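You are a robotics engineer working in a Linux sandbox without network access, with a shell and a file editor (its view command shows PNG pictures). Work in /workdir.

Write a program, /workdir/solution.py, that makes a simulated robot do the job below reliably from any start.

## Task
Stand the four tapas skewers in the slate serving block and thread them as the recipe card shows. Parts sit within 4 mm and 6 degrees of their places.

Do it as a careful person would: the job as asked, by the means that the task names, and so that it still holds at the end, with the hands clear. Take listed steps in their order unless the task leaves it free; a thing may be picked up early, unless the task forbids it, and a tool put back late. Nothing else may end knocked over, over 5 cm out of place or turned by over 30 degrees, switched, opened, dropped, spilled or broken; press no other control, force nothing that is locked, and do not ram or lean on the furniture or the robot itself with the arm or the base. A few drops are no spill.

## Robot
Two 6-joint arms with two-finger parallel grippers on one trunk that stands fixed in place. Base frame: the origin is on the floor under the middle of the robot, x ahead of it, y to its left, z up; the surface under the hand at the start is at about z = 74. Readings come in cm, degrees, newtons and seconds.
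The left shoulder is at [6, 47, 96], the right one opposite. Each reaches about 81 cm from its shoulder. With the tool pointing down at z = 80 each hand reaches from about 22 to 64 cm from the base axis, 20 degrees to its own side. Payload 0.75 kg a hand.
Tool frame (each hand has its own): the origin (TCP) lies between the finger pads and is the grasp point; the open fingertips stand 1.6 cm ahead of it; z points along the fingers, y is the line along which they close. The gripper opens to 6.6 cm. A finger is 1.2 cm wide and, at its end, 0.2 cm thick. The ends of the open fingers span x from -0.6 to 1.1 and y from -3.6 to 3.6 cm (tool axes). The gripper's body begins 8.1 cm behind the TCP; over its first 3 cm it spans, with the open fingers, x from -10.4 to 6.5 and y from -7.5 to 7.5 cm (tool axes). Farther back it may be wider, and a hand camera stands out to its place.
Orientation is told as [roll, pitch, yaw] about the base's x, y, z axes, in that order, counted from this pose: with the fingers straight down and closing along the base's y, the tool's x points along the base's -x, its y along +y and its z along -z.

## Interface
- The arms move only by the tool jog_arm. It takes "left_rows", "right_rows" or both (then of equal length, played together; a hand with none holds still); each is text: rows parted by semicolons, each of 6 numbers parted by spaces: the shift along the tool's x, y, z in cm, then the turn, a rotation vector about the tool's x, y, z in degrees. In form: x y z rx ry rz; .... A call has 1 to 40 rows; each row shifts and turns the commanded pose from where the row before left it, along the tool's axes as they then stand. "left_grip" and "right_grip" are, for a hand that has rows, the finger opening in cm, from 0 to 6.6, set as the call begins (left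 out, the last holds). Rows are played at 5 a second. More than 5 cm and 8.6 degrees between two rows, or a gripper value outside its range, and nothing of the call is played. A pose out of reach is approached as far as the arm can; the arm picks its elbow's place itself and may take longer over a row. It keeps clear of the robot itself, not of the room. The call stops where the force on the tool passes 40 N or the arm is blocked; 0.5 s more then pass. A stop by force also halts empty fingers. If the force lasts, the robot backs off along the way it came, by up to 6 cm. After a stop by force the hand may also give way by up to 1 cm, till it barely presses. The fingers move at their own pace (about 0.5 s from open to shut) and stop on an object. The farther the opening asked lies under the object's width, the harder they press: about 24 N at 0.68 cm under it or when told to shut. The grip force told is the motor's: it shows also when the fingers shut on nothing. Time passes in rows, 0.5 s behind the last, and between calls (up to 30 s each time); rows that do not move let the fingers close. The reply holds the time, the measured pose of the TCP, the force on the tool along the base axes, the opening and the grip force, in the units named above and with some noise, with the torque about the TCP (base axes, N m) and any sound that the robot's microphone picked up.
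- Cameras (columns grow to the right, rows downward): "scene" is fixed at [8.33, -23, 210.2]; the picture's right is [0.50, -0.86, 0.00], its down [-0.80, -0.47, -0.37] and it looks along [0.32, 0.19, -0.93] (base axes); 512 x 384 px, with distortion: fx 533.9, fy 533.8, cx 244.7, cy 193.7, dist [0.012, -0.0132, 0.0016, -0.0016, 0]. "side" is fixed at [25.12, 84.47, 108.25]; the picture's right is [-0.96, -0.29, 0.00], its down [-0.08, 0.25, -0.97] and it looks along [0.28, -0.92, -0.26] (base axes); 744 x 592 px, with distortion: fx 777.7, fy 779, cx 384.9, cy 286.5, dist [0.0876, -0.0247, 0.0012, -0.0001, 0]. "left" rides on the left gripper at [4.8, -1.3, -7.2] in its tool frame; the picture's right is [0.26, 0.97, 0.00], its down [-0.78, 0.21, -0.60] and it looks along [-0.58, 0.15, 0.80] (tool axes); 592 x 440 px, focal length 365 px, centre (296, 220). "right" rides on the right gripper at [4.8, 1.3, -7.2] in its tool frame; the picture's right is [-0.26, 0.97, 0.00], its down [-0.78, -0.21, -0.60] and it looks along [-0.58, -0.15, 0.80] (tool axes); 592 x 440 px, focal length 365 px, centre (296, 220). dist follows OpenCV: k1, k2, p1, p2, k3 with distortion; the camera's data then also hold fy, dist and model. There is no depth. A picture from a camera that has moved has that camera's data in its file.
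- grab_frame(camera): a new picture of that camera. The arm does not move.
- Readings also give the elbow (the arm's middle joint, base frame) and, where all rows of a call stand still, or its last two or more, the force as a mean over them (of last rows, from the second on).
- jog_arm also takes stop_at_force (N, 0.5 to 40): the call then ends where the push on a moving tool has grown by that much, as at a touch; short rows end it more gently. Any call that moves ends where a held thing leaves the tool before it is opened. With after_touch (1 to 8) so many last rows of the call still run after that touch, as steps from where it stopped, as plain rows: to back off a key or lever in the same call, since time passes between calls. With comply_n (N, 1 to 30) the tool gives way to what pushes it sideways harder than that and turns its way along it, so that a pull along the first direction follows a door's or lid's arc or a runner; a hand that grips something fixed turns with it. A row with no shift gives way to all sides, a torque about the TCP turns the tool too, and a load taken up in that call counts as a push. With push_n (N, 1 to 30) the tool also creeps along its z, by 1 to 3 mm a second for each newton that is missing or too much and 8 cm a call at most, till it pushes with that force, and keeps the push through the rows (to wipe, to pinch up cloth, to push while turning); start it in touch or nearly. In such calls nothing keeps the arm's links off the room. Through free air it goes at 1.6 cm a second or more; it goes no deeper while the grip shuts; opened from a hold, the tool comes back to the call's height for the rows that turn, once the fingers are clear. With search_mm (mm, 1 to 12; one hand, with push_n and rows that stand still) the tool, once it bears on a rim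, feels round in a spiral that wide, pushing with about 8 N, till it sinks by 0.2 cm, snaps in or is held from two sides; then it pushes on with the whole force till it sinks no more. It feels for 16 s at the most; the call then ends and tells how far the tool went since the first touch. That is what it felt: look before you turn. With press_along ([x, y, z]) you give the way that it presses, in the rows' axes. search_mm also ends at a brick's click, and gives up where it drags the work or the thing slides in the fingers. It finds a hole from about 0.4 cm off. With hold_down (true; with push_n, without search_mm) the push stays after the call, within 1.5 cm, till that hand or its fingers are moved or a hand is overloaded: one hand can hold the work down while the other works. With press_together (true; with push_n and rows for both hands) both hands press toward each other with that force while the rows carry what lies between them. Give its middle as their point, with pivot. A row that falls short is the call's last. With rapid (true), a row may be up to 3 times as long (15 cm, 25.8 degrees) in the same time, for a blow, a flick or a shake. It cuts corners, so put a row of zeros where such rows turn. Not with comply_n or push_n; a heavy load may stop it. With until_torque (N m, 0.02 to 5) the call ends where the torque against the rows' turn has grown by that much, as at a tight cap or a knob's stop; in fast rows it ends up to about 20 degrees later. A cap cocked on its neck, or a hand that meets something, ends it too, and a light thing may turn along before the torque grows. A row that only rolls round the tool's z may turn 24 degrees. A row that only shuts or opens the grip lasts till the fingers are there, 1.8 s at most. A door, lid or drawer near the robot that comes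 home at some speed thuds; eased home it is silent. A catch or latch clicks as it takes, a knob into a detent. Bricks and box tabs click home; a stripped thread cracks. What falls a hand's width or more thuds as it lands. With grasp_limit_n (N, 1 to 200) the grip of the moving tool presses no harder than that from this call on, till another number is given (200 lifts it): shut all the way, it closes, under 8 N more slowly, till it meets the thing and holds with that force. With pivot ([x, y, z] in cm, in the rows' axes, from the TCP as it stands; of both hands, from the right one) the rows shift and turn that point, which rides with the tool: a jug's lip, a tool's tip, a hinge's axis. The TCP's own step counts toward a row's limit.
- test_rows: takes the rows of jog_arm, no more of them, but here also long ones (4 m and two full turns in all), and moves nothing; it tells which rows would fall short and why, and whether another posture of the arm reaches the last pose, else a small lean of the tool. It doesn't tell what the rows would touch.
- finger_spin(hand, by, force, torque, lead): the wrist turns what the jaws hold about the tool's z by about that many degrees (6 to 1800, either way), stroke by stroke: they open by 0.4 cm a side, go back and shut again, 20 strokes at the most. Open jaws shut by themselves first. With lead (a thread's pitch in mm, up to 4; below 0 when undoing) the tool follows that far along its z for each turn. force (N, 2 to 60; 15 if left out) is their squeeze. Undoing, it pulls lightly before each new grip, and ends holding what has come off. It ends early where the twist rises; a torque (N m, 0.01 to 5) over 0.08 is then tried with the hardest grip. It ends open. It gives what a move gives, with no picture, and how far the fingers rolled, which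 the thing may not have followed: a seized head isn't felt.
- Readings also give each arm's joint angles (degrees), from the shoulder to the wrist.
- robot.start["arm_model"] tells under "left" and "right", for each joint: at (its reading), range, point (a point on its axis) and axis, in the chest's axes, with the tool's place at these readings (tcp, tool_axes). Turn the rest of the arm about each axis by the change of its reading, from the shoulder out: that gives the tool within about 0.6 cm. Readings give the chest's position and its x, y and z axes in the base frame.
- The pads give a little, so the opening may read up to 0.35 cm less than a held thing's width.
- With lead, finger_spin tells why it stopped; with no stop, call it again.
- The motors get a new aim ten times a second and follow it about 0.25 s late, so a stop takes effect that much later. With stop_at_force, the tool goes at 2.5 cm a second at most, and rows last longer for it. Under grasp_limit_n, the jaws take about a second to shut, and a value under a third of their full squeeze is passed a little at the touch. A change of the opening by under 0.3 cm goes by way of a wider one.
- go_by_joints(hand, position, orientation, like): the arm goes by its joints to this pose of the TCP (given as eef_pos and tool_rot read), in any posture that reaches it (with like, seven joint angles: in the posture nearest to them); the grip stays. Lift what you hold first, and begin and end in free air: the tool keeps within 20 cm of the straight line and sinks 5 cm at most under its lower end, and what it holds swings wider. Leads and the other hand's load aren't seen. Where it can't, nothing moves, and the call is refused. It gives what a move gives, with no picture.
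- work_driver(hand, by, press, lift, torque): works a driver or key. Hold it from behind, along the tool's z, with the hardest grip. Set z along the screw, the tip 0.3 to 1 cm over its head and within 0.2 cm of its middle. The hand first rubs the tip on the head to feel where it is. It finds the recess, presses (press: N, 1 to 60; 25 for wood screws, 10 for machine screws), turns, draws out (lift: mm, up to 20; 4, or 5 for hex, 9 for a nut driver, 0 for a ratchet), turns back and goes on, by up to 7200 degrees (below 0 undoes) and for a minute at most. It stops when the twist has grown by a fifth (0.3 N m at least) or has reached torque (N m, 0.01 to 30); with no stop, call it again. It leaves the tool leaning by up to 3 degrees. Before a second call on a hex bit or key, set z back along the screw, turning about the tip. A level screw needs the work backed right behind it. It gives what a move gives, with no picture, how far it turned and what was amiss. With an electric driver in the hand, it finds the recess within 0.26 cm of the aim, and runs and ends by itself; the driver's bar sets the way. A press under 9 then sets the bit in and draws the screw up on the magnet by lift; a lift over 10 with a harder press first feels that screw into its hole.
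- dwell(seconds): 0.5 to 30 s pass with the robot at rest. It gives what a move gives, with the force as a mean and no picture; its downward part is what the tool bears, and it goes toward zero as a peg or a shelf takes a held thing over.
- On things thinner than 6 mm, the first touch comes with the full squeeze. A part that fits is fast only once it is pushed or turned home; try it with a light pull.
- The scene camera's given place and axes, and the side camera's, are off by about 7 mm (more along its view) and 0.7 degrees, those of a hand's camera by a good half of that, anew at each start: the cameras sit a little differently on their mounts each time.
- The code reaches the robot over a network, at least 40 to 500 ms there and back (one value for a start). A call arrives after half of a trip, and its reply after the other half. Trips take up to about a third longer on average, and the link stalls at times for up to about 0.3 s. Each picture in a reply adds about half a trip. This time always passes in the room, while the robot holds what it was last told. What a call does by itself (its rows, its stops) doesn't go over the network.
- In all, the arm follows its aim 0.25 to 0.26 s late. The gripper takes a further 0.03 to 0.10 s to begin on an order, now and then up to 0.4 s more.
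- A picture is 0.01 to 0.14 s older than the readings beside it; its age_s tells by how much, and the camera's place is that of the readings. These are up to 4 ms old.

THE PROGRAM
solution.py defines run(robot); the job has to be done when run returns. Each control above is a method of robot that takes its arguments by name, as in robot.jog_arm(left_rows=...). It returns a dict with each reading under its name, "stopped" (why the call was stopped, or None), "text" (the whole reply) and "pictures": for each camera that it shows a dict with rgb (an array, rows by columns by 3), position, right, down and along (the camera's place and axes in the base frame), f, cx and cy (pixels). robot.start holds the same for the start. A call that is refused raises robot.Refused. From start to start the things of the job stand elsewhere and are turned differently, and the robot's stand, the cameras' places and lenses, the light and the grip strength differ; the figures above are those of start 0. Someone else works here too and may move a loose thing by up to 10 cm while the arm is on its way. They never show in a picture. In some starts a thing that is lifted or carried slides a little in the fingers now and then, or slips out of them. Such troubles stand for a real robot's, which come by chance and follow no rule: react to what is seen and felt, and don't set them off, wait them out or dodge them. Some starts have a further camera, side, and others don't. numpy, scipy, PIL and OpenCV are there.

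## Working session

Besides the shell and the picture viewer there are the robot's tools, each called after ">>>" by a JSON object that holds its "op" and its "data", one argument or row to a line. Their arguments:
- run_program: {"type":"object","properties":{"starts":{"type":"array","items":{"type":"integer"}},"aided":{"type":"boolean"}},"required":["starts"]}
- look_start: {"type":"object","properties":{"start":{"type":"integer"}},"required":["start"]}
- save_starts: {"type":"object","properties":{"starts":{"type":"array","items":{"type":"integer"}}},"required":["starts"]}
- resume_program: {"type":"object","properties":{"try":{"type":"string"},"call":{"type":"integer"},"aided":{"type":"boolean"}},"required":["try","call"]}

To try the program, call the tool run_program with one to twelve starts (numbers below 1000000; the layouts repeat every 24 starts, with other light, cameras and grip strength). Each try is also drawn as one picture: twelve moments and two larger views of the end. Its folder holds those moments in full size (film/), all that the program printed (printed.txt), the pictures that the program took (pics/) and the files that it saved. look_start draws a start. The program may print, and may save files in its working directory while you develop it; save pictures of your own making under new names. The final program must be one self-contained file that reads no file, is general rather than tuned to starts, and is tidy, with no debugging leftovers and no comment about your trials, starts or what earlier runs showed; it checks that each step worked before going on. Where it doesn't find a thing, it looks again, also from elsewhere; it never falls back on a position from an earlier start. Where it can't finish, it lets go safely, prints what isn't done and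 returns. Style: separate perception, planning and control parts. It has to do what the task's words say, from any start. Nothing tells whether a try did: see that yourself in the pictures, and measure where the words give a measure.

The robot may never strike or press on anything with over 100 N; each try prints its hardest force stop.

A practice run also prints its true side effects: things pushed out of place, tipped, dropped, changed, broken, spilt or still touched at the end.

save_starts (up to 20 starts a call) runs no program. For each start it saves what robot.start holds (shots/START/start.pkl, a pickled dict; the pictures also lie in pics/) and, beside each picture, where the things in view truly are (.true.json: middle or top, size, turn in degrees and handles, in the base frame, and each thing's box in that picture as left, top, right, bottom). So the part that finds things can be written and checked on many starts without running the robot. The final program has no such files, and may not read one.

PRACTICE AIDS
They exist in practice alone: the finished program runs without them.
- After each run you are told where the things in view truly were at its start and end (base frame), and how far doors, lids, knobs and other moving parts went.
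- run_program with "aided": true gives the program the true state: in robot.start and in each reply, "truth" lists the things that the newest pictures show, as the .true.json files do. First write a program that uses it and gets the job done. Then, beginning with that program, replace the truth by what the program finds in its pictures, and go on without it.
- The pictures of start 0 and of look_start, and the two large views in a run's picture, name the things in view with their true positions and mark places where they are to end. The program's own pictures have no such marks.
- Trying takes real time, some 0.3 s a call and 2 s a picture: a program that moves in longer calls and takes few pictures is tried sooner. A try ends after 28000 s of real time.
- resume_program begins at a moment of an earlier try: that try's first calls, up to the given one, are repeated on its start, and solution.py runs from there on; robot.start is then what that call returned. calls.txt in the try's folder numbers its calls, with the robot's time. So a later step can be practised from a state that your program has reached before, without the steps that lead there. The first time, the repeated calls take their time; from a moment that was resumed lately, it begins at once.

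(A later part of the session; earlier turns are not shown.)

```bash
cd /workdir && cat src/60_job.py
```

```text
# =============================================================================
# Control: moving about and looking
# =============================================================================

PARKED = {"left": frame((25.0, 42.0, 104.0), TOOL_DOWN), "right": frame((25.0, -42.0, 104.0), TOOL_DOWN)}
OVER_ALL, ABOVE_SKEWERS = 95.0, 87.5


class Workplace:
    """The two arms and the table, with the means to get about and to keep the table's state known."""

    def __init__(self, robot):
        self.robot, self.table = robot, None
        self.arms = {hand: Arm(robot, hand) for hand in HANDS}
        self.calibrations = {hand: arm.calibration for hand, arm in self.arms.items()}
        self.random = np.random.default_rng(0)

    def other(self, arm):
        return next(other for other in self.arms.values() if other is not arm)

    def travel(self, arm, tool, room, opening=None):
        options = {} if opening is None else arm.fingers_at(opening)
        path = route(arm.calibration, room, arm.tool, tool, opening or arm.opening, arm.load)
        if path is None:
            raise Setback(f"the {arm.hand} arm found no free way")
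        arm.way_out = None
        arm.travel(path, **options)
        if arm.load and not arm.holds_load():
            raise Setback(f"the {arm.load.name} slipped out")

    def park(self, arm):
        if not arm.parked:
            self.travel(arm, PARKED[arm.hand], Room(self.table.things()))
            arm.parked = True

    def go(self, arm, tool, room, opening=None):
        self.park(self.other(arm))
        self.travel(arm, tool, room, opening)

    def look(self, arm):
        view, other = arm.look(), self.other(arm)
        view.screens += arm_bodies(other.hand, other.joints, other.opening)
        return view

    def look_past_load(self, arm):
        view = self.look(arm)
        if arm.load:
            view.screens += Thing(arm.load.name, view.tool @ arm.load.pose).bodies()
        return view

    def look_from_near(self, arm, tool, points, room, apart_from=(), opening=None):
        """A view of some points from a vantage near a tool pose, as a list that is empty if there is none."""
        there = vantage(arm.calibration, room, tool, points, opening or arm.opening, arm.load, apart_from, self.random)
        if there is None:
            return []
        self.go(arm, there, room, opening)
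        return [self.look_past_load(arm)]

    def come_looking(self, arm, tool, points, room, count, opening=None):
        """Goes to a tool pose by way of some vantages. Returns their views of some points."""
        views = []
        for _ in range(count):
            eyes = [place(view.pose) for view in views] + [place(tool @ arm.calibration.mount())]
            views += self.look_from_near(arm, tool, points, room, eyes, opening)
        self.go(arm, tool, room, opening)
        return views

    def tour(self, tools):
        """Views from tool poses high over the table, given by hand."""
        room, views = Room(self.table.things(), ABOVE_SKEWERS), {hand: [] for hand in HANDS}
        for arm in sorted(self.arms.values(), key=lambda arm: arm.parked):
            for tool in in_order(arm.calibration, tools[arm.hand], arm.joints):
                if place(arm.tool)[2] < OVER_ALL - 3.0:
                    self.go(arm, raised(arm.hand, arm.tool, OVER_ALL), Room(self.table.things()))
                if route(arm.calibration, room, arm.tool, tool, WIDEST, arm.load) is not None:
                    self.go(arm, tool, room, None if arm.load else WIDEST)
                    views[arm.hand].append(self.look_past_load(arm))
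        return views

    def survey(self, points, views=()):
        """Looks at some points from several sides, beyond what some views show, and updates the table."""
        points = points[~covered(points, self.table.slabs, ("card",), 0.0)]
        wanted = np.full(len(points), 2.5)
        for hand, view in views:
            wanted = np.maximum(wanted - worth(self.calibrations[hand], view.tool[None], points)[0], 0.0)
        room = Room(self.table.things(), ABOVE_SKEWERS)
        more = self.tour(covering_poses(self.calibrations, room, points, wanted, self.random))
        views = [view for _, view in views] + more["left"] + more["right"]
        if views:
            self.table.update(views)

    def survey_all(self, views=()):
        self.survey(spots_around(np.array([45.0, -5.0, TABLE]), 62.0), views)

    def overview(self):
        """The fixed camera's view, with the arms out of the way."""
        for arm in self.arms.values():
            if not arm.parked:
                arm.jump(raised(arm.hand, arm.tool, 104.0))
                arm.jump(PARKED[arm.hand])
                arm.parked = True
        view = View(self.robot.grab_frame(camera="scene")["pictures"]["scene"])
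        view.screens = [body for arm in self.arms.values() for body in arm_bodies(arm.hand, arm.joints, WIDEST)]
        view.wood = table_tone([view])
        return view

    def set_up(self):
        """Finds the block, calibrates both arms on it and finds everything else."""
        for attempt in range(6):
            if attempt % 2 == 0:
                self.table = first_impression([self.overview()], attempt // 2)
            block, room = self.table.block, Room(self.table.things(), ABOVE_SKEWERS)
            views = self.tour({hand: calibration_poses(self.calibrations[hand], room, block, self.random) for hand in HANDS})
            if calibrate(self.calibrations, block, views):
                break
        else:
            raise Setback("the serving block was not found")
        if block.pose[1, 0] > 0.0:
            block.pose = block.pose @ frame(rotation=about(2, np.pi))
        self.survey_all([(hand, view) for hand in HANDS for view in views[hand]])

    def withdraw(self, arm):
        """Takes a hand out of whatever it was doing, and notes if it has lost its load."""
        if arm.parked and not arm.load:
            return
        arm.wait(3)
        if not arm.holds_load():
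            width = pressed_width(arm.load) if arm.load else arm.opening
            self.table.held = None if arm.load else self.table.held
            arm.release(max(width, arm.opening))
        if arm.way_out is not None:
            way_out, arm.way_out = arm.way_out, None
            arm.glide(way_out, 0.7, free=False)
        arm.glide(raised(arm.hand, arm.tool, OVER_ALL), 2.0, free=False)
        arm.jump(arm.tool)

    def take_stock(self, spots):
        """Looks round some spots, and all over the table if something is missing then."""
        for arm in self.arms.values():
            self.withdraw(arm)
        self.survey(np.concatenate([spots_around(spot, 10.0) for spot in spots]))
        for _ in range(2):
            if self.table.missing():
                self.survey_all()


# =============================================================================
# Control: picking things up and putting them in place
# =============================================================================

# Where to aim, try after try, along and across the camera's line of sight, in steps that suit a peg or a bore.
AIMS = np.array([(0.0, 0.0), (0.0, 0.0), (-1.0, 0.0), (1.0, 0.0), (0.0, 1.0), (0.0, -1.0)])
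PEG_AIM, BORE_AIM = 0.13, 0.28
CROSSING = 0.85


def skin_points(thing):
    return carry(thing.pose, thing.shape.parts[0].corners[::5])


def shaft_points(skewer):
    return carry(skewer.pose, np.outer([4.0, 6.0, 8.0, SKEWER_TIP], UP))


class Handling:
    """One move of one thing by one arm."""

    def __init__(self, workplace, move):
        self.workplace, self.table, self.arm = workplace, workplace.table, workplace.arms[move.hand]
        self.thing, self.pick, self.berth, self.way = move.thing, move.pick, move.berth, move.way

    def fetch(self):
        """Goes to the thing, closes in on it by sight, grips it and lifts it."""
        workplace, arm, thing, pick = self.workplace, self.arm, self.thing, self.pick
        hover, planned = backed(pick.tool, BACK_OFF), copy.copy(thing)
        views = workplace.come_looking(arm, hover, skin_points(thing), Room(self.table.things()), 1, pick.opening)
        views.append(workplace.look(arm))
        self.recognise(views, planned)
        arm.way_out = hover
        for distance in (3.0, 0.3):
            arm.glide(backed(following(pick.tool, planned, thing), distance), 0.8, free=distance > 1.0)
            views.append(workplace.look(arm))
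            self.track(views)
        arm.glide(following(pick.tool, planned, thing), 0.3, free=False)
        arm.grip()
        arm.load = Thing(thing.name, inverse(arm.tool) @ thing.pose)
        self.table.take(thing)
        if not arm.holds_load():
            raise Setback(f"the fingers did not get hold of the {thing.name}")
        arm.way_out = shifted(arm.tool, 3.5 * UP)
        arm.glide(arm.way_out, 0.7)
        self.check_grip()

    def recognise(self, views, planned):
        """Makes sure that the thing is there, and lies as the pick was planned for."""
        thing = self.thing
        found = self.table.follow(thing, views, self.table.around(thing))
        if found.merit < LIKELY:
            raise Setback(f"the {thing.name} is not where it was")
        thing.pose = found.thing.pose
        if (gap(thing.pose, planned.pose)[0] > 1.0 or abs(tilt_of(thing.pose) - tilt_of(planned.pose)) > np.radians(14)
                or is_lying(thing) != is_lying(planned)
                or is_lying(thing) and abs(thing.pose[:3, 2] @ planned.pose[:3, 2]) < np.cos(np.radians(20))):
            raise Rethink

    def track(self, views):
        """Refines the thing's pose, having made sure that the newest view still shows it there."""
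        thing, bodies = self.thing, self.table.around(self.thing)
        turns = (3.0, 3.0) if is_lying(thing) else (1.0, 3.0 * (thing.name == "manchego"))
        if fit(thing, views[-1:], leeway(*turns, 0.2, 0.1), 0.3, bodies).edges < LIKELY:
            raise Setback(f"the {thing.name} has moved")
        thing.pose = fit(thing, views, leeway(*turns, 0.3, 0.2), 0.3, bodies).pose

    def check_grip(self):
        """Looks how the load sits in the fingers. Returns the view, and whether the load has slid."""
        arm = self.arm
        if not arm.holds_load():
            raise Setback(f"the {self.thing.name} slipped out")
        view = self.workplace.look(arm)
        found = fit_held(arm.load, view)
        if found.merit < LIKELY:
            raise Setback(f"the {self.thing.name} cannot be made out between the fingers")
        distance, angle = gap(arm.load.pose, found.thing.pose)
        arm.load = found.thing
        view.screens += Thing(arm.load.name, view.tool @ arm.load.pose).bodies()
        return view, distance > 0.35 or angle > np.radians(6.0)

    def deliver(self):
        """Takes the load into its berth, lets go and checks that it sits there."""
        arm = self.arm
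        if self.berth.hole is None:
            self.set_down()
        else:
            self.mate()
        self.table.put(self.way.pose, self.berth.hole)
        arm.release(arm.opening)
        arm.glide(arm.way_out, 0.8)
        self.check_seated()

    def bring_over(self, points, count):
        """Carries the load to where its way into the berth begins. Returns views of some points there."""
        arm, berth = self.arm, self.berth
        for _ in range(3):
            self.way = placings(arm.calibration, self.thing.name, [arm.load.pose], berth)[0]
            if self.way is None:
                raise Rethink
            views = self.workplace.come_looking(arm, arm.carrying(self.way.pose, berth.entry), points, berth.room, count)
            view, slid = self.check_grip()
            if not slid:
                return views + [view]
        raise Setback(f"the {self.thing.name} keeps sliding in the fingers")

    def set_down(self):
        arm = self.arm
        self.bring_over(None, 0)
        arm.way_out = arm.tool
        arm.glide(arm.carrying(self.way.pose, 1.0), 0.6)
        arm.glide(arm.carrying(self.way.pose, 0.1 + self.way.drop), 0.3, free=False)

    def mate(self):
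        """Sets a skewer's peg into its hole, or threads a piece on its skewer; after a miss it aims anew."""
        arm, stack = self.arm, self.table.stacks[self.berth.hole]
        for aim in AIMS:
            if stack:
                views = self.bring_over(shaft_points(stack[0]), 2)
                if len(stack) > 1 and self.table.confirm(stack[-1], views, fit_seated) is False:
                    raise Setback(f"the {stack[-1].name} that has to go first is not on the skewer")
                mouth, middle = self.find_tip(stack[0], views)
            else:
                rim = ring(0.8, -COLLAR_TOP, 6) + place(self.berth.pose)
                mouth = middle = self.find_hole(self.bring_over(rim, 2))
            sight = heading_of(mouth - place(arm.tool @ arm.calibration.mount()))
            offset = about(2, sight)[:, :2] @ aim * (BORE_AIM if stack else PEG_AIM)
            if self.enter(mouth + offset) and self.still_straight():
                return self.slide_home(mouth + offset, middle + offset)
            print(f"The {self.thing.name} did not go straight into place; trying again.")
            arm.glide(arm.way_out, 0.6, free=False)
        raise Setback(f"the {self.thing.name} does not go into its place")

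    def find_hole(self, views):
        """The middle of the hole's mouth, as the newest views show it."""
        block = self.table.block
        found = fit(block, views, leeway(0.3, 0.5, 0.3, 0.2), 0.5, self.table.around(block), trusting_last(views))
        hole = np.array([[BLOCK_HOLES[self.berth.hole], 0.0, block.shape.half[2]]])
        if found.edges < SLAB_EDGES or np.linalg.norm(carry(found.pose, hole) - carry(block.pose, hole)) > 0.9:
            raise Setback("the block is not where it was")
        return carry(found.pose, hole)[0]

    def find_tip(self, skewer, views):
        """Where a skewer's tip is, as the newest views show it, and where it would be with the skewer upright."""
        found = fit_standing(skewer, views, self.table.around(skewer), trusting_last(views))
        if found.edges < LIKELY:
            raise Setback("a skewer is not where it was")
        skewer.pose = found.pose
        tip = along_axis(skewer, SKEWER_TIP)
        return tip, upright_point(skewer, tip[2]) if is_crooked(skewer, self.table) else tip

    def pointing(self, spot):
        """The tool pose that has the load turned as in its berth, with its lower end at a spot."""
        return self.arm.carrying(frame(spot - self.thing.shape.corners[:, 2].min() * UP, axes(self.way.pose)))

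    def enter(self, mouth):
        """Takes the load's lower end a little way past a mouth or a tip. Returns whether nothing held it up."""
        arm, level = self.arm, self.pointing(mouth)
        end, arm.way_out = carry(inverse(level), mouth[None])[0], shifted(level, ENTRY * UP)
        start = sinking(arm.calibration, arm.calibration.joints_for(level), end, mouth[2] + ENTRY)
        arm.glide(arm.calibration.tool(start), 0.5)
        arm.sink(end, mouth[2] + 0.8)
        arm.aim(end, mouth + 0.15 * UP)
        arm.sink(end, mouth[2] - CROSSING, free=False)
        return arm.locate(end)[2] < mouth[2] - 0.3

    def still_straight(self):
        """Whether the load has kept its seat in the fingers. A slight turn is made up for if the arm's reach allows."""
        arm, before = self.arm, self.arm.load
        if self.check_grip()[1]:
            return False
        if np.isinf(strain(arm.calibration, arm.carrying(self.way.pose, self.way.drop))):
            arm.load = before
        return True

    def slide_home(self, mouth, middle):
        """Takes the load down as far as the hand can follow it, drawing a leaning skewer upright on the way."""
        arm, depth = self.arm, self.berth.entry - ENTRY - self.way.drop - 0.25
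        depths = np.linspace(CROSSING, depth, int((depth - CROSSING) / 2.0) + 2)[1:]
        beyond = PLAY * unit((middle - mouth) * [1.0, 1.0, 0.0])
        arm.way_out = self.pointing(middle + ENTRY * UP)
        for number, down in enumerate(depths):
            tool = self.pointing(middle + beyond * (number == 0) - down * UP)
            arm.glide(tool, 0.4, free=down < depths[-1])
            if place(arm.tool)[2] - place(tool)[2] > 0.5:
                arm.glide(tool, 0.4, free=False)
            if place(arm.tool)[2] - place(tool)[2] > 0.8:
                raise Setback(f"the {self.thing.name} stuck on its way down")

    def check_seated(self):
        """Makes sure, from a second side if need be, that the thing is where it was put."""
        thing, views = self.thing, []
        check = self.table.follow if self.berth.hole is None else fit_seated
        for least in (SURE, LIKELY):
            views += self.workplace.look_from_near(self.arm, self.arm.tool, skin_points(thing), Room(self.table.things()),
                                                   [place(view.pose) for view in views])
            found = check(thing, views, self.table.around(thing)) if views else Find(0.0, thing)
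            if found.merit > least:
                thing.pose = found.thing.pose
                return
        raise Setback(f"the {thing.name} is not seen in its place")


def trusting_last(views):
    """Slack for the cameras of some views, where it is the last one that the hand will move on from."""
    return np.append(np.full(len(views) - 1, 0.05), 0.0)


class Reseating(Handling):
    """A close look at a threaded piece and its skewer, and a move of that piece to set both right if need be."""

    def __init__(self, workplace, move):
        super().__init__(workplace, move)
        self.skewer, self.planned, self.views = self.table.stacks[self.berth.hole][0], copy.copy(self.thing), []

    def is_needed(self):
        """Looks from three sides. Returns whether the piece or its skewer is crooked."""
        self.views = self.workplace.come_looking(self.arm, backed(self.pick.tool, BACK_OFF + 3.0), shaft_points(self.skewer),
                                                 Room(self.table.things()), 2, self.pick.opening)
        self.size_up()
        return is_crooked(self.skewer, self.table) or is_crooked(self.thing, self.table)

    def size_up(self):
        self.views.append(self.workplace.look(self.arm))
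        for part, fitting in ((self.skewer, fit_standing), (self.thing, fit_threaded)):
            found = fitting(part, self.views, self.table.around(part), trusting_last(self.views))
            if found.edges < LIKELY:
                raise Setback(f"a {part.name} in the block cannot be made out")
            part.pose = found.pose

    def grasp(self, distance=0.0):
        return backed(following(self.pick.tool, self.planned, self.thing), distance)

    def take_hold(self):
        """Closes in on the piece and grips it. Returns how it sits in the hand."""
        arm = self.arm
        arm.way_out = arm.tool
        arm.glide(self.grasp(3.5), 0.7)
        self.size_up()
        for distance, step, tolerance in ((1.5, 0.5, 1.2), (0.0, 0.3, 0.8)):
            arm.glide(self.grasp(distance), step, free=distance > 0.0)
            if gap(arm.tool, self.grasp(distance))[0] > tolerance:
                raise Setback(f"the fingers did not get round the threaded {self.thing.name}")
        grip = frame(place(inverse(arm.tool) @ self.thing.pose) * [1.0, 0.0, 1.0], axes(self.pick.grip))
        arm.grip()
        return grip

    def set_right(self):
        """Lifts the piece a little, squares it, draws its skewer upright and lets it go again."""
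        arm, grip = self.arm, self.take_hold()
        spot = upright_point(self.skewer, place(self.thing.pose)[2] + self.way.drop + 0.25)
        beyond = -PLAY * unit(self.skewer.pose[:3, 2] * [1.0, 1.0, 0.0]) * is_crooked(self.skewer, self.table)
        tool = frame(spot, axes(self.way.pose)) @ inverse(grip)
        arm.way_out = shifted(tool, (self.berth.entry - self.way.drop) * UP)
        arm.glide(tool, 0.4, free=False)
        for target in (spot + beyond, spot):
            arm.creep(creeping(arm.calibration, arm.joints, place(grip), target))
        arm.release(arm.opening)
        arm.glide(arm.way_out, 0.6)


def lay_down(workplace, arm):
    """Lets go of a load just above a free spot, however it sits in the hand. Returns that spot."""
    table = workplace.table
    tool = laying_down(arm.calibration, table, arm.load, arm.tool)
    if tool is None:
        raise Setback(f"there is no place to put the {arm.load.name} down")
    workplace.go(arm, shifted(tool, 3.0 * UP), Room(table.things()))
    arm.way_out = arm.tool
    arm.glide(tool, 0.5, free=False)
    table.held = None
    arm.release(arm.opening)
    arm.glide(arm.way_out, 0.8)
    return place(tool)


# =============================================================================
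# The job
# =============================================================================

# Pictures that leave nothing to reckon with are a setback like any other.
TROUBLES = (Setback, ValueError, IndexError)


class Job:
    """Makes move after move, and looks at things again after each setback, until the block is seen complete."""

    def __init__(self, workplace):
        self.workplace, self.table = workplace, workplace.table
        self.doubts, self.reseatings = [], Counter()
        self.idle_rounds = self.troubles_in_hand = 0

    def work(self):
        setbacks = 0
        for _ in range(120):
            try:
                if self.doubts:
                    self.workplace.take_stock(self.doubts)
                self.doubts = []
                if not self.step():
                    return
                self.doubts = []
            except Rethink:
                self.doubts = []
            except TROUBLES as setback:
                print(f"Setback: {setback}.")
                self.doubts = self.doubts or [place(self.table.block.pose)]
                self.troubles_in_hand += self.table.held is not None
                setbacks += 1
                if setbacks > 20:
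                    return

    def step(self):
        """Does what needs doing next. Returns whether there may be more to do."""
        table = self.table
        if not table.held:
            self.troubles_in_hand = 0
            for hole, stack in enumerate(table.stacks):
                if len(stack) > 1 and is_crooked(stack[-1], table) and self.reseat(hole, stack[-1]):
                    self.workplace.take_stock(self.doubts)
                    return True
        return self.advance() if table.open_holes() else not self.finish()

    def reseat(self, hole, piece):
        """Has a threaded piece and its skewer set right, unless that was tried often enough. Returns whether it was moved."""
        move = reseating_move(self.workplace.calibrations, self.table, hole, piece) if self.reseatings[piece] < 4 else None
        if move is None:
            return False
        self.reseatings[piece] += 1
        self.doubts = [place(piece.pose)]
        reseating = Reseating(self.workplace, move)
        if not reseating.is_needed():
            self.reseatings[piece] -= 1
            return False
        piece.failed_picks.append(move.pick.tool)
        reseating.set_right()
        return True

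    def advance(self):
        """Makes the next move, or looks all over the table if there is none. Returns whether to go on."""
        workplace, table = self.workplace, self.table
        holder = next((arm for arm in workplace.arms.values() if arm.load), None)
        holding = holder and {holder.hand: [Pick(0.0, holder.tool, holder.load.pose, holder.opening)]}
        move = next_move(workplace.calibrations, table, holding) if self.troubles_in_hand < 2 else None
        if move is None and holder:
            workplace.take_stock([lay_down(workplace, holder)])
        elif move is None:
            self.idle_rounds += 1
            if self.idle_rounds > 3:
                return False
            workplace.survey_all()
        else:
            self.make(move)
        return True

    def make(self, move):
        handling = Handling(self.workplace, move)
        try:
            if not self.table.held:
                self.doubts = [place(move.thing.pose)]
                handling.fetch()
            self.doubts = [place(move.berth.pose)]
            handling.deliver()
        except Setback:
            move.thing.failed_picks.append(move.pick.tool)
            raise

    def finish(self):
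        """Looks the block over and straightens what is crooked. Returns whether all was in order."""
        table = self.table
        self.workplace.take_stock([along_axis(stack[0], 4.0) for stack in table.stacks])
        if table.open_holes():
            return False
        moved = [self.reseat(hole, piece) for hole, stack in enumerate(table.stacks) for piece in stack[1:]
                 if piece is stack[-1] or is_crooked(piece, table)]
        return not any(moved)


def clear_away(workplace):
    """Puts down what a hand still holds and takes both hands out of the way."""
    for _ in range(3):
        try:
            for arm in workplace.arms.values():
                workplace.withdraw(arm)
                if arm.load:
                    lay_down(workplace, arm)
            for arm in workplace.arms.values():
                workplace.park(arm)
            return
        except TROUBLES as setback:
            print(f"Setback while clearing away: {setback}.")
    print("NOT DONE: the hands are not clear.")


def report(table):
    for hole in range(len(BLOCK_HOLES)):
        stack = table.stacks[hole] if table else []
        faults = ([f"it lacks the {layer[hole]}" for layer in RECIPE[len(stack):]]
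                  + [f"the {part.name} is crooked" for part in stack if is_crooked(part, table)])
        print(f"Hole {hole + 1}: " + (f"NOT DONE, {', '.join(faults)}." if faults else "done."))


def run(robot):
    workplace = Workplace(robot)
    try:
        workplace.set_up()
        Job(workplace).work()
    except TROUBLES as setback:
        print(f"Giving up: {setback}.")
    if workplace.table:
        clear_away(workplace)
    report(workplace.table)
```

```bash
cd /workdir && cat tools/measure.py && ls runs/034_start96015 && tail -30 runs/034_start96015/notes.txt && tail -22 runs/034_start96015/calls.txt | cut -c1-200
```

```text
import sys, numpy as np
# start: block x y yaw ; then kind x y z [yaw for cubes]
H = dict(s=81.5, c=80.0, m=81.7, v=83.9, g=80.3, o=82.1, t=84.3)
for line in open(sys.argv[1]):
    head, *parts = line.strip().split(';')
    st, bx, by, yaw = head.split(); u = np.array([np.cos(np.radians(float(yaw))), np.sin(np.radians(float(yaw)))])
    if u[1] > 0: u = -u
    holes = np.array([float(bx), float(by)]) + np.outer([-9, -3, 3, 9], u)
    worst = wy = 0; stacks = [[] for _ in range(4)]
    for p in parts:
        k, *v = p.split(); v = list(map(float, v)); d = np.linalg.norm(holes - v[:2], axis=1); h = d.argmin()
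        worst = max(worst, np.hypot(d[h], v[2] - H[k])); stacks[h].append((v[2] if k != 's' else 0, k))
        if k == 'm': wy = max(wy, abs((v[3] - float(yaw) + 45) % 90 - 45))
    print(st, 'worst %.1f mm, cube %.0f deg' % (worst * 10, wy), [''.join(k for _, k in sorted(s)) for s in stacks])
calls.pkl
calls.txt
film
film.png
notes.txt
pics
printed.txt
solution.py
state_0076.pkl
state_0097.pkl
state_0145.pkl
state_0168.pkl
state_0215.pkl
state_0236.pkl
state_0265.pkl
state_0286.pkl
state_0316.pkl
state_0337.pkl
state_0369.pkl
state_0390.pkl
state_0421.pkl
state_0455.pkl
state_0493.pkl
state_0514.pkl
state_0545.pkl
state_0566.pkl
state_0597.pkl
state_0630.pkl
state_0661.pkl
state_0690.pkl
state_0719.pkl
state_0748.pkl
state_0783.pkl
state_0810.pkl
state_0845.pkl
state_0881.pkl
state_0902.pkl
state_0937.pkl
state_0987.pkl
state_0994.pkl
state_1000.pkl
state_1006.pkl
955  seated 0.96 manchego [ 0.08 -0.01  0.01] t0.4 yaw -2.4 3 
955  tip 0.96 [0.06 0.05 0.01] t0.3 3 
961  enter True 5,-11/0.39 -23,2/0.98 21,2/1.04 -3,1/0.58 6,3/-0.42 [-5.9, 4.0, -1.4] p81 r-2
962  held 0.93 [ 0.37 -0.    0.95] moved 0.01 0.2 axis [-0.09 -0.01 -1.  ] w 1.90
965  home [0.05 0.07 0.33] [1.8, -1.2, 1.1]
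969  seated 0.89 olive [0.09 0.11 0.15] t1.2  1 
987  seated 0.87 olive [-0.    0.02 -0.05] t1.1  4 
987  seated 0.84 skewer [-0.07 -0.15  0.  ] t0.4  3 
987  seated 0.93 manchego [-0.08  0.05  0.06] t0.5 yaw -1.6 3 
987  seated 0.87 tomato [-0.07  0.12  0.02] t0.8  4 
987  seated 0.85 skewer [-0.03 -0.05 -0.04] t0.6  4 
987  seated 0.87 olive [ 0.03  0.04 -0.  ] t0.3  4 
987  seated 0.91 skewer [-0.11 -0.1  -0.05] t1.1  3 
987  seated 0.93 manchego [-0.07  0.09  0.03] t0.7 yaw 4.7 4 
987  seated 0.89 tomato [-0.12  0.15 -0.04] t2.4  4 
987  seated 0.75 skewer [-0.28  0.16 -0.06] t0.3  4 
987 update 6 views; missing {} stacks [4, 4, 4, 4] blk [59.37  8.04 74.  ] []
987 === reseat 0 olive [53.   14.43 84.  ] t1 h0 left cost 1.0 lean 10 drop 0.0 open 3.6
994  tip 0.93 [0.   0.18 0.02] t1.0 3 
994  close olive skewer t1.0 off [0.16 0.2  0.  ] 
994 === reseat 1 tomato [57.09 10.18 84.27] t1 h0 left cost 1.4 lean 25 drop 0.0 open 4.4
1000  tip 0.86 [-0.02  0.03  0.01] t0.4 3 
1000  close tomato skewer t0.4 off [ 0.09 -0.04  0.  ] 
1000 === reseat 2 olive [61.73  5.98 83.97] t0 h0 left cost 3.3 lean 40 drop 0.0 open 3.6
1006  tip 0.87 [-0.06  0.11  0.03] t0.5 3 
1006  close olive skewer t0.5 off [0.13 0.09 0.  ] 
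1006 === reseat 3 tomato [65.56  2.   84.18] t2 h0 left cost 15.7 lean 52 drop 0.0 open 3.6
1012  tip 0.92 [-0.04  0.03  0.02] t0.5 3 
1012  close tomato skewer t0.5 off [0.12 0.   0.  ] 
1017 END cpu 126 clock 2078
996 2042.2 s grab_frame
997 2045.8 s jog_arm
998 2045.9 s grab_frame
999 2048.6 s jog_arm
1000 2048.8 s grab_frame
1001 2052.1 s jog_arm
1002 2052.2 s grab_frame
1003 2054.8 s jog_arm
1004 2055.0 s grab_frame
1005 2057.8 s jog_arm
1006 2058.0 s grab_frame
1007 2060.9 s jog_arm
1008 2061.1 s grab_frame
1009 2064.3 s jog_arm
1010 2064.5 s grab_frame
1011 2067.3 s jog_arm
1012 2067.5 s grab_frame
1013 2069.0 s jog_arm
1014 2070.7 s jog_arm
1015 2072.2 s jog_arm
1016 2073.2 s go_by_joints
1017 2078.3 s jog_arm
```

```bash
cd /workdir && cat src/36_close.py src/47_plan.py
```

```text
# =============================================================================
# Perception: things in the hand and right before it
# =============================================================================

def is_lying(thing):
    return tilt_of(thing.pose) > np.radians(15)


def own_heading(thing):
    """The heading that tells how a thing is turned; round things that stand have none to tell."""
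    if is_lying(thing):
        return heading_of(thing.pose[:3, 2])
    return heading_of(thing.pose[:3, 0]) if thing.name == "manchego" else 0.0


def off_square(angle):
    """An angle less the nearest multiple of a quarter turn."""
    return (angle + np.pi / 4) % (np.pi / 2) - np.pi / 4


def pressed_side(load):
    """The direction, in a load's own frame, along which the pads press it."""
    across = load.pose[1, :3]
    if load.name == "manchego" or abs(across[2]) > 0.8:
        return np.sign(across) * (np.abs(across) == np.abs(across).max())
    return unit(across * [1.0, 1.0, 0.0])


def pressed_width(load):
    return np.ptp(load.shape.parts[0].corners @ pressed_side(load))


def fit_held(load, view):
    """The find of a load, which is posed in the tool's frame and may have slid or turned between the pads."""
    centre = place(load.pose) * [1.0, 0.0, 1.0]
    squared = turn_between(axes(load.pose) @ pressed_side(load), [0.0, 1.0, 0.0]) @ axes(load.pose)
    swung = about(1, np.radians([8, -8, 18, -18, 32, -32, 50, -50, 70, -70, 90])) @ squared
    spread, best = np.array([*np.radians([3.0, 6.0, 3.0]), 0.25, 0.06, 0.25]), None
    for rotation, search in itertools.product([squared, axes(load.pose), *swung], (0.3, 1.0)):
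        guess = Thing(load.name, view.tool @ frame(centre, rotation))
        found = fit(guess, [view], spread, search, slack=0.0, pivot=view.tool @ frame(centre))
        best = found if best is None or found.edges > best.edges + 0.04 else best
        if best.edges > CERTAIN:
            break
    # One picture tells little of distance, so a load that has not moved across the line of sight keeps most of it.
    pose = inverse(view.tool) @ best.pose
    sight, shift = unit(centre - place(inverse(view.tool) @ view.pose)), place(pose) - centre
    if np.linalg.norm(np.cross(sight, shift)) < 0.2:
        pose = shifted(pose, -0.65 * (shift @ sight) * sight)
    return Find(best.edges, Thing(load.name, pose))


def along_axis(thing, height):
    """The point at a height on a thing's own axis."""
    return place(thing.pose) + height * thing.pose[:3, 2]


def upright_point(skewer, height):
    """Where a skewer's axis would pass a height above the floor if it stood upright in its hole."""
    return np.append(along_axis(skewer, PEG_MIDDLE)[:2], height)


def fit_standing(skewer, views, bodies, slack=0.03):
    """The fit of a skewer that stands in a hole, upright or leaning as far as the hole lets it."""
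    foot, best = frame(along_axis(skewer, PEG_MIDDLE)), None
    leans = np.radians(np.concatenate([np.zeros((1, 3)), ring(4.5, count=8), ring(8.0, count=12)]))
    for pose in [skewer.pose, *(foot @ frame(rotation=turn(leans)) @ frame(-PEG_MIDDLE * UP))]:
        found = fit(Thing("skewer", pose), views, leeway(2.0, 0.0, 0.2, 0.12), 0.35, bodies, slack, foot, (0.12, 0.1, 0.07))
        best = found if best is None or found.edges > best.edges + 0.02 else best
        if best.edges > CERTAIN:
            break
    return best


def fit_threaded(piece, views, bodies, slack=0.03):
    """The fit of a piece that sits on a skewer, a cube at whichever turn."""
    turns = np.radians(np.arange(0.0, 90.0, 15.0 if piece.name == "manchego" else 90.0))
    spread = leeway(2.5, 8.0 * (piece.name == "manchego"), 0.35, 0.12)
    return max((fit(Thing(piece.name, piece.pose @ frame(rotation=about(2, angle))), views, spread, search, bodies, slack)
                for angle in turns for search in (0.3, 0.8)), key=lambda found: found.edges)


def fit_seated(thing, views, bodies):
    """The find of a thing that should sit in a hole or on a skewer."""
    found = (fit_standing if thing.name == "skewer" else fit_threaded)(thing, views, bodies)
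    return Find(found.edges * min(1.0, 0.5 + found.colour / 0.2), Thing(thing.name, found.pose))


# =============================================================================
# Planning: which move comes next
# =============================================================================

DETOUR, HOPELESS = 6.0, 80.0
# How far above a hole or a skewer's tip the last, careful part of the way begins.
ENTRY = 1.5
# How far a skewer may lean and a cube be turned; once it is covered, and harder to get at, a cube is allowed more.
LEANING, TURNED, TURNED_COVERED = np.radians([2.0, 3.5, 4.8])


def hole_berth(table, hole, but=None):
    """The berth for what belongs in a hole next."""
    stack, wanted = table.stacks[hole], table.next_on(hole)
    room = Room(table.things(but=[but] + stack[1:]))
    if not stack:
        return Berth(wanted.pose, ANY_TURN, ENTRY - PEG_END - COLLAR_TOP, 0.0, room, hole)
    to_tip = TABLE + COLLAR_IN_BLOCK + SKEWER_TIP - place(wanted.pose)[2]
    return Berth(wanted.pose, QUARTER_TURNS if wanted.name == "manchego" else ANY_TURN,
                 to_tip + wanted.shape.half[2] + ENTRY, to_tip - 0.8, room, hole)


def free_spots(table, thing):
    """Spots on the table or on a board that have room around them, and how much."""
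    spots = GRID[::4, ::4].reshape(-1, 3)
    spots = spots[(spots[:, 0] > 25.0) & (spots[:, 0] < 62.0) & (np.abs(spots[:, 1]) < 46.0)]
    spots = spots + np.multiply.outer(support(spots, table.slabs), UP)
    others = table.things(but=[thing])
    spots = spots[~covered(spots, others, ("block", "rack", "card"), 4.0)
                  & (covered(spots, others, ("board",), 2.5) == covered(spots, others, ("board",), -2.0))]
    skin = np.concatenate([carry(other.pose, other.shape.skin) for other in others if other.name != "board"])
    space = KDTree(skin[:, :2]).query(spots[:, :2])[0]
    return spots[space > 3.5], space[space > 3.5]


def resting_berths(table, thing, spot):
    """Berths at a spot: upright if the thing can stand, and lying in various directions if it cannot or lies."""
    room, half = Room(table.things(but=[thing])), thing.shape.parts[0].corners.max(0)
    berths = [] if thing.name == "skewer" else [Berth(frame(spot + half[2] * UP), ANY_TURN, 3.0, 0.4, room, None)]
    if thing.name == "skewer" or tilt_of(thing.pose) > np.radians(65):
        for heading in np.radians(np.arange(0.0, 360.0, 45.0)):
            pose = frame(spot + half[0] * UP, about(2, heading) @ about(1, np.pi / 2))
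            beads = carry(pose, thing.shape.beads[:, :3])
            if room.tree.query(beads)[0].min() > 2.5 and np.all(support(beads, table.slabs) == spot[2]):
                berths.append(Berth(pose, QUARTER_TURNS if thing.name == "manchego" else ANY_TURN, 3.0, 0.4, room, None))
    return berths


def laying_down(calibration, table, load, tool):
    """A tool pose near another that has a load just above a free spot, however it sits in the hand; or None."""
    spots, space = free_spots(table, load)
    spots = spots[np.argsort(np.linalg.norm(spots - place(tool), axis=1) - 3.0 * np.minimum(space, 9.0))[:60:4]]
    headings, leans = np.meshgrid(ANY_TURN[::2], np.radians(np.arange(-50.0, 51.0, 10.0)))
    tools = frame(rotation=leaning(headings.ravel(), leans.ravel(), 0.0))
    lowest = carry(tools, np.concatenate([carry(load.pose, load.shape.corners), FINGER]))[..., 2].min(1)
    heights = np.tile((tools @ load.pose)[:, 2, 3] - lowest, len(spots))
    tools = shifted(tools, spots[:, None] + np.multiply.outer(0.5 - lowest, UP)).reshape(-1, 4, 4)
    cost = heights + strain(calibration, tools) + strain(calibration, shifted(tools, 3.0 * UP))
    best = np.argsort(cost)[:min(300, np.isfinite(cost).sum())]
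    if len(best):
        best = best[Room(table.things()).clearance(calibration.hand, tools[best], 4.0) > 1.0]
    return tools[best[0]] if len(best) else None


def is_crooked(part, table):
    """Whether a skewer leans in its hole, or a cube is not square with the block."""
    if part.name != "manchego":
        return part.name == "skewer" and tilt_of(part.pose) > LEANING
    allowed = TURNED_COVERED if any(part in stack[:-1] for stack in table.stacks) else TURNED
    return abs(off_square(own_heading(part) - heading_of(table.block.pose[:3, 0]))) > allowed


def reseating_move(calibrations, table, hole, piece):
    """The best move that takes hold of a threaded piece and sets it straight in its place; None if there is none."""
    earlier, stack = table.foreseen(0), table.stacks[hole]
    del earlier.stacks[hole][stack.index(piece):]
    berth = hole_berth(earlier, hole)
    berth = berth._replace(turns=[0.0], highest_release=berth.highest_release if piece is stack[-1] else 1.6)
    level = Thing(piece.name, frame(place(piece.pose), axes(berth.pose)))
    level.failed_picks = piece.failed_picks
    return direct_move(calibrations, piece, pick_options(calibrations, table.things(), level, LEVEL_STYLES), berth)


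def layer_of(thing):
    return next(number for number, names in enumerate(RECIPE) if thing.name in names)


def onward_cost(calibrations, table, thing, pose, holes):
    """What it will cost to take a thing, put down so, to one of some holes when its turn has come."""
    later, staged = table.foreseen(layer_of(thing), but=thing), Thing(thing.name, pose)
    options = pick_options(calibrations, later.things() + [staged], staged)
    moves = [direct_move(calibrations, staged, options, hole_berth(later, hole)) for hole in holes]
    return np.mean([move.cost if move else HOPELESS for move in moves]) if moves else 0.0


def holes_for(table, thing):
    layer = layer_of(thing)
    return [hole for hole, stack in enumerate(table.stacks) if len(stack) <= layer and RECIPE[layer][hole] == thing.name]


def staging_move(calibrations, table, thing, options, holes):
    """The best move of a thing to a free spot from which it gets to some holes; None if there is none."""
    spots, space = free_spots(table, thing)
    stretch = {hand: np.linalg.norm((spots - SHOULDER[hand])[:, :2], axis=1) for hand in HANDS}
    cramped = (excess(9.0 - space, 3.0) + excess(13.0 - PEDESTAL.distance(spots), 3.0)
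               + 2.0 * covered(spots, table.slabs, ("block",), 12.0))
    pairs = itertools.product([hand for hand in options if options[hand]], HANDS) if len(spots) else ()
    awkward = {(giver, taker): sum(excess(np.abs(stretch[hand] - 45.0) - 7.0, 7.0) for hand in {giver, taker})
               + cramped for giver, taker in pairs}
    best = None
    for _ in range(5):
        for (giver, _), drawback in awkward.items():
            spot = spots[drawback.argmin()]
            drawback[np.linalg.norm(spots - spot, axis=1) < 7.0] += 100.0
            for berth in resting_berths(table, thing, spot):
                move = direct_move(calibrations, thing, {giver: options[giver]}, berth)
                if move and (best is None or move.cost + DETOUR < best.cost):
                    onward = onward_cost(calibrations, table, thing, move.way.pose, holes)
                    best = cheapest([best, move._replace(cost=move.cost + DETOUR + onward)])
        if best and best.cost < HOPELESS / 3:
            break
    return best


def rescuing_move(calibrations, table):
    """A move that puts aside a piece which the skewers would fence in."""
    for piece in table.loose:
        if piece.name in PIECES and near(piece, place(table.block.pose), 30.0):
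            fenced = table.foreseen(layer_of(piece) + 1, but=piece).things() + [piece]
            later = cheapest(sum(pick_options(calibrations, fenced, piece).values(), []))
            if later is None or later.cost > 8.0:
                options = pick_options(calibrations, table.things(), piece)
                now = cheapest(sum(options.values(), []))
                if now and (later is None or now.cost < later.cost - 4.0):
                    return staging_move(calibrations, table, piece, options, holes_for(table, piece))
    return None


def clearing_move(calibrations, table, thing):
    """A move that puts aside a piece which lies in the way of a thing."""
    for other in table.loose:
        if other.name in PIECES and other is not thing and near(other, place(thing.pose), 6.0):
            if any(pick_options(calibrations, table.things(but=[other]), thing).values()):
                return staging_move(calibrations, table, other, pick_options(calibrations, table.things(), other),
                                    holes_for(table, other))
    return None


def access_costs(calibrations, table, holes):
    """What it costs at the least to set a skewer into each of some holes, if it could be held at any slant."""
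    leans, costs = np.radians(np.arange(-60.0, 61.0, 5.0)), []
    skewer = Thing("skewer", np.eye(4))
    grips = inverse(hold_tools(skewer, 0.0 * leans, leans, 0.0 * leans, PICK_STYLES[0].depth))
    for berth in (hole_berth(table, hole) for hole in holes):
        way = cheapest(way for hand in HANDS if within_reach(hand, berth.pose)
                       for way in placings(calibrations[hand], skewer.name, grips, berth))
        costs.append(way.cost if way else HOPELESS)
    return np.array(costs)


def harmless_holes(calibrations, table):
    """The open holes that can be filled now without a skewer barring the way to another."""
    holes, bare, harms = table.open_holes(), table.foreseen(0), []
    if table.stacks[holes[0]]:
        return holes
    bare.loose = []
    before = access_costs(calibrations, bare, holes)
    for number, hole in enumerate(holes):
        bare.stacks[hole].append(bare.next_on(hole))
        after = access_costs(calibrations, bare, np.delete(holes, number))
        harms.append(np.max(after - np.delete(before, number), initial=0.0))
        bare.stacks[hole].pop()
    return [hole for hole, harm in zip(holes, harms) if harm < min(harms) + 3.0]


def shared_cost(moves, things, holes):
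    """The least that it costs to share out things among holes."""
    return min(sum(min(moves[pair].cost, 20.0) if moves.get(pair) else 20.0 for pair in zip(order, holes))
               for order in itertools.permutations(things + [None] * (len(holes) - len(things)), len(holes)))


def next_move(calibrations, table, holding=None):
    """The move to make next, or None; holding gives the pick that a hand has already made, by hand.

    The hole that is farthest from the hand that serves it comes first, since full holes bar the way.
    """
    wanted = {hole: table.next_on(hole).name for hole in table.open_holes()}
    rescue = rescuing_move(calibrations, table) if "skewer" in wanted.values() and not holding else None
    if rescue:
        return rescue
    options = {table.held: holding} if holding else {thing: pick_options(calibrations, table.things(), thing)
                                                     for thing in table.loose if thing.name in wanted.values()}
    moves = {(thing, hole): direct_move(calibrations, thing, options[thing], hole_berth(table, hole, thing))
             for thing in options for hole in wanted if wanted[hole] == thing.name}
    direct = {hole: min((move for (_, to), move in moves.items() if move and to == hole), default=None,
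                        key=lambda move: move.cost + shared_cost(moves, [other for other in options if other is not move.thing],
                                                                 [other for other in wanted if other != hole]))
              for hole in wanted}

    def remoteness(hole):
        hands = [direct[hole].hand] if direct[hole] else HANDS
        return min(np.linalg.norm(place(table.next_on(hole).pose) - SHOULDER[hand]) for hand in hands)

    holes = sorted(harmless_holes(calibrations, table), key=remoteness, reverse=True)
    for hole in holes:
        move = cheapest(moves.get((thing, hole)) for thing in options if thing.put_aside)
        if move and move.cost < 3 * DETOUR:
            return move
    for hole in holes:
        move = direct[hole]
        if move is None or move.cost > 2 * DETOUR:
            move = cheapest([move] + [staging_move(calibrations, table, thing, options[thing], [hole])
                                      for thing in options if thing.name == wanted[hole]])
        if move and move.cost < HOPELESS:
            return move
    if holding:
        return staging_move(calibrations, table, table.held, holding, holes_for(table, table.held))
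    return cheapest(clearing_move(calibrations, table, thing) for thing in options)
```

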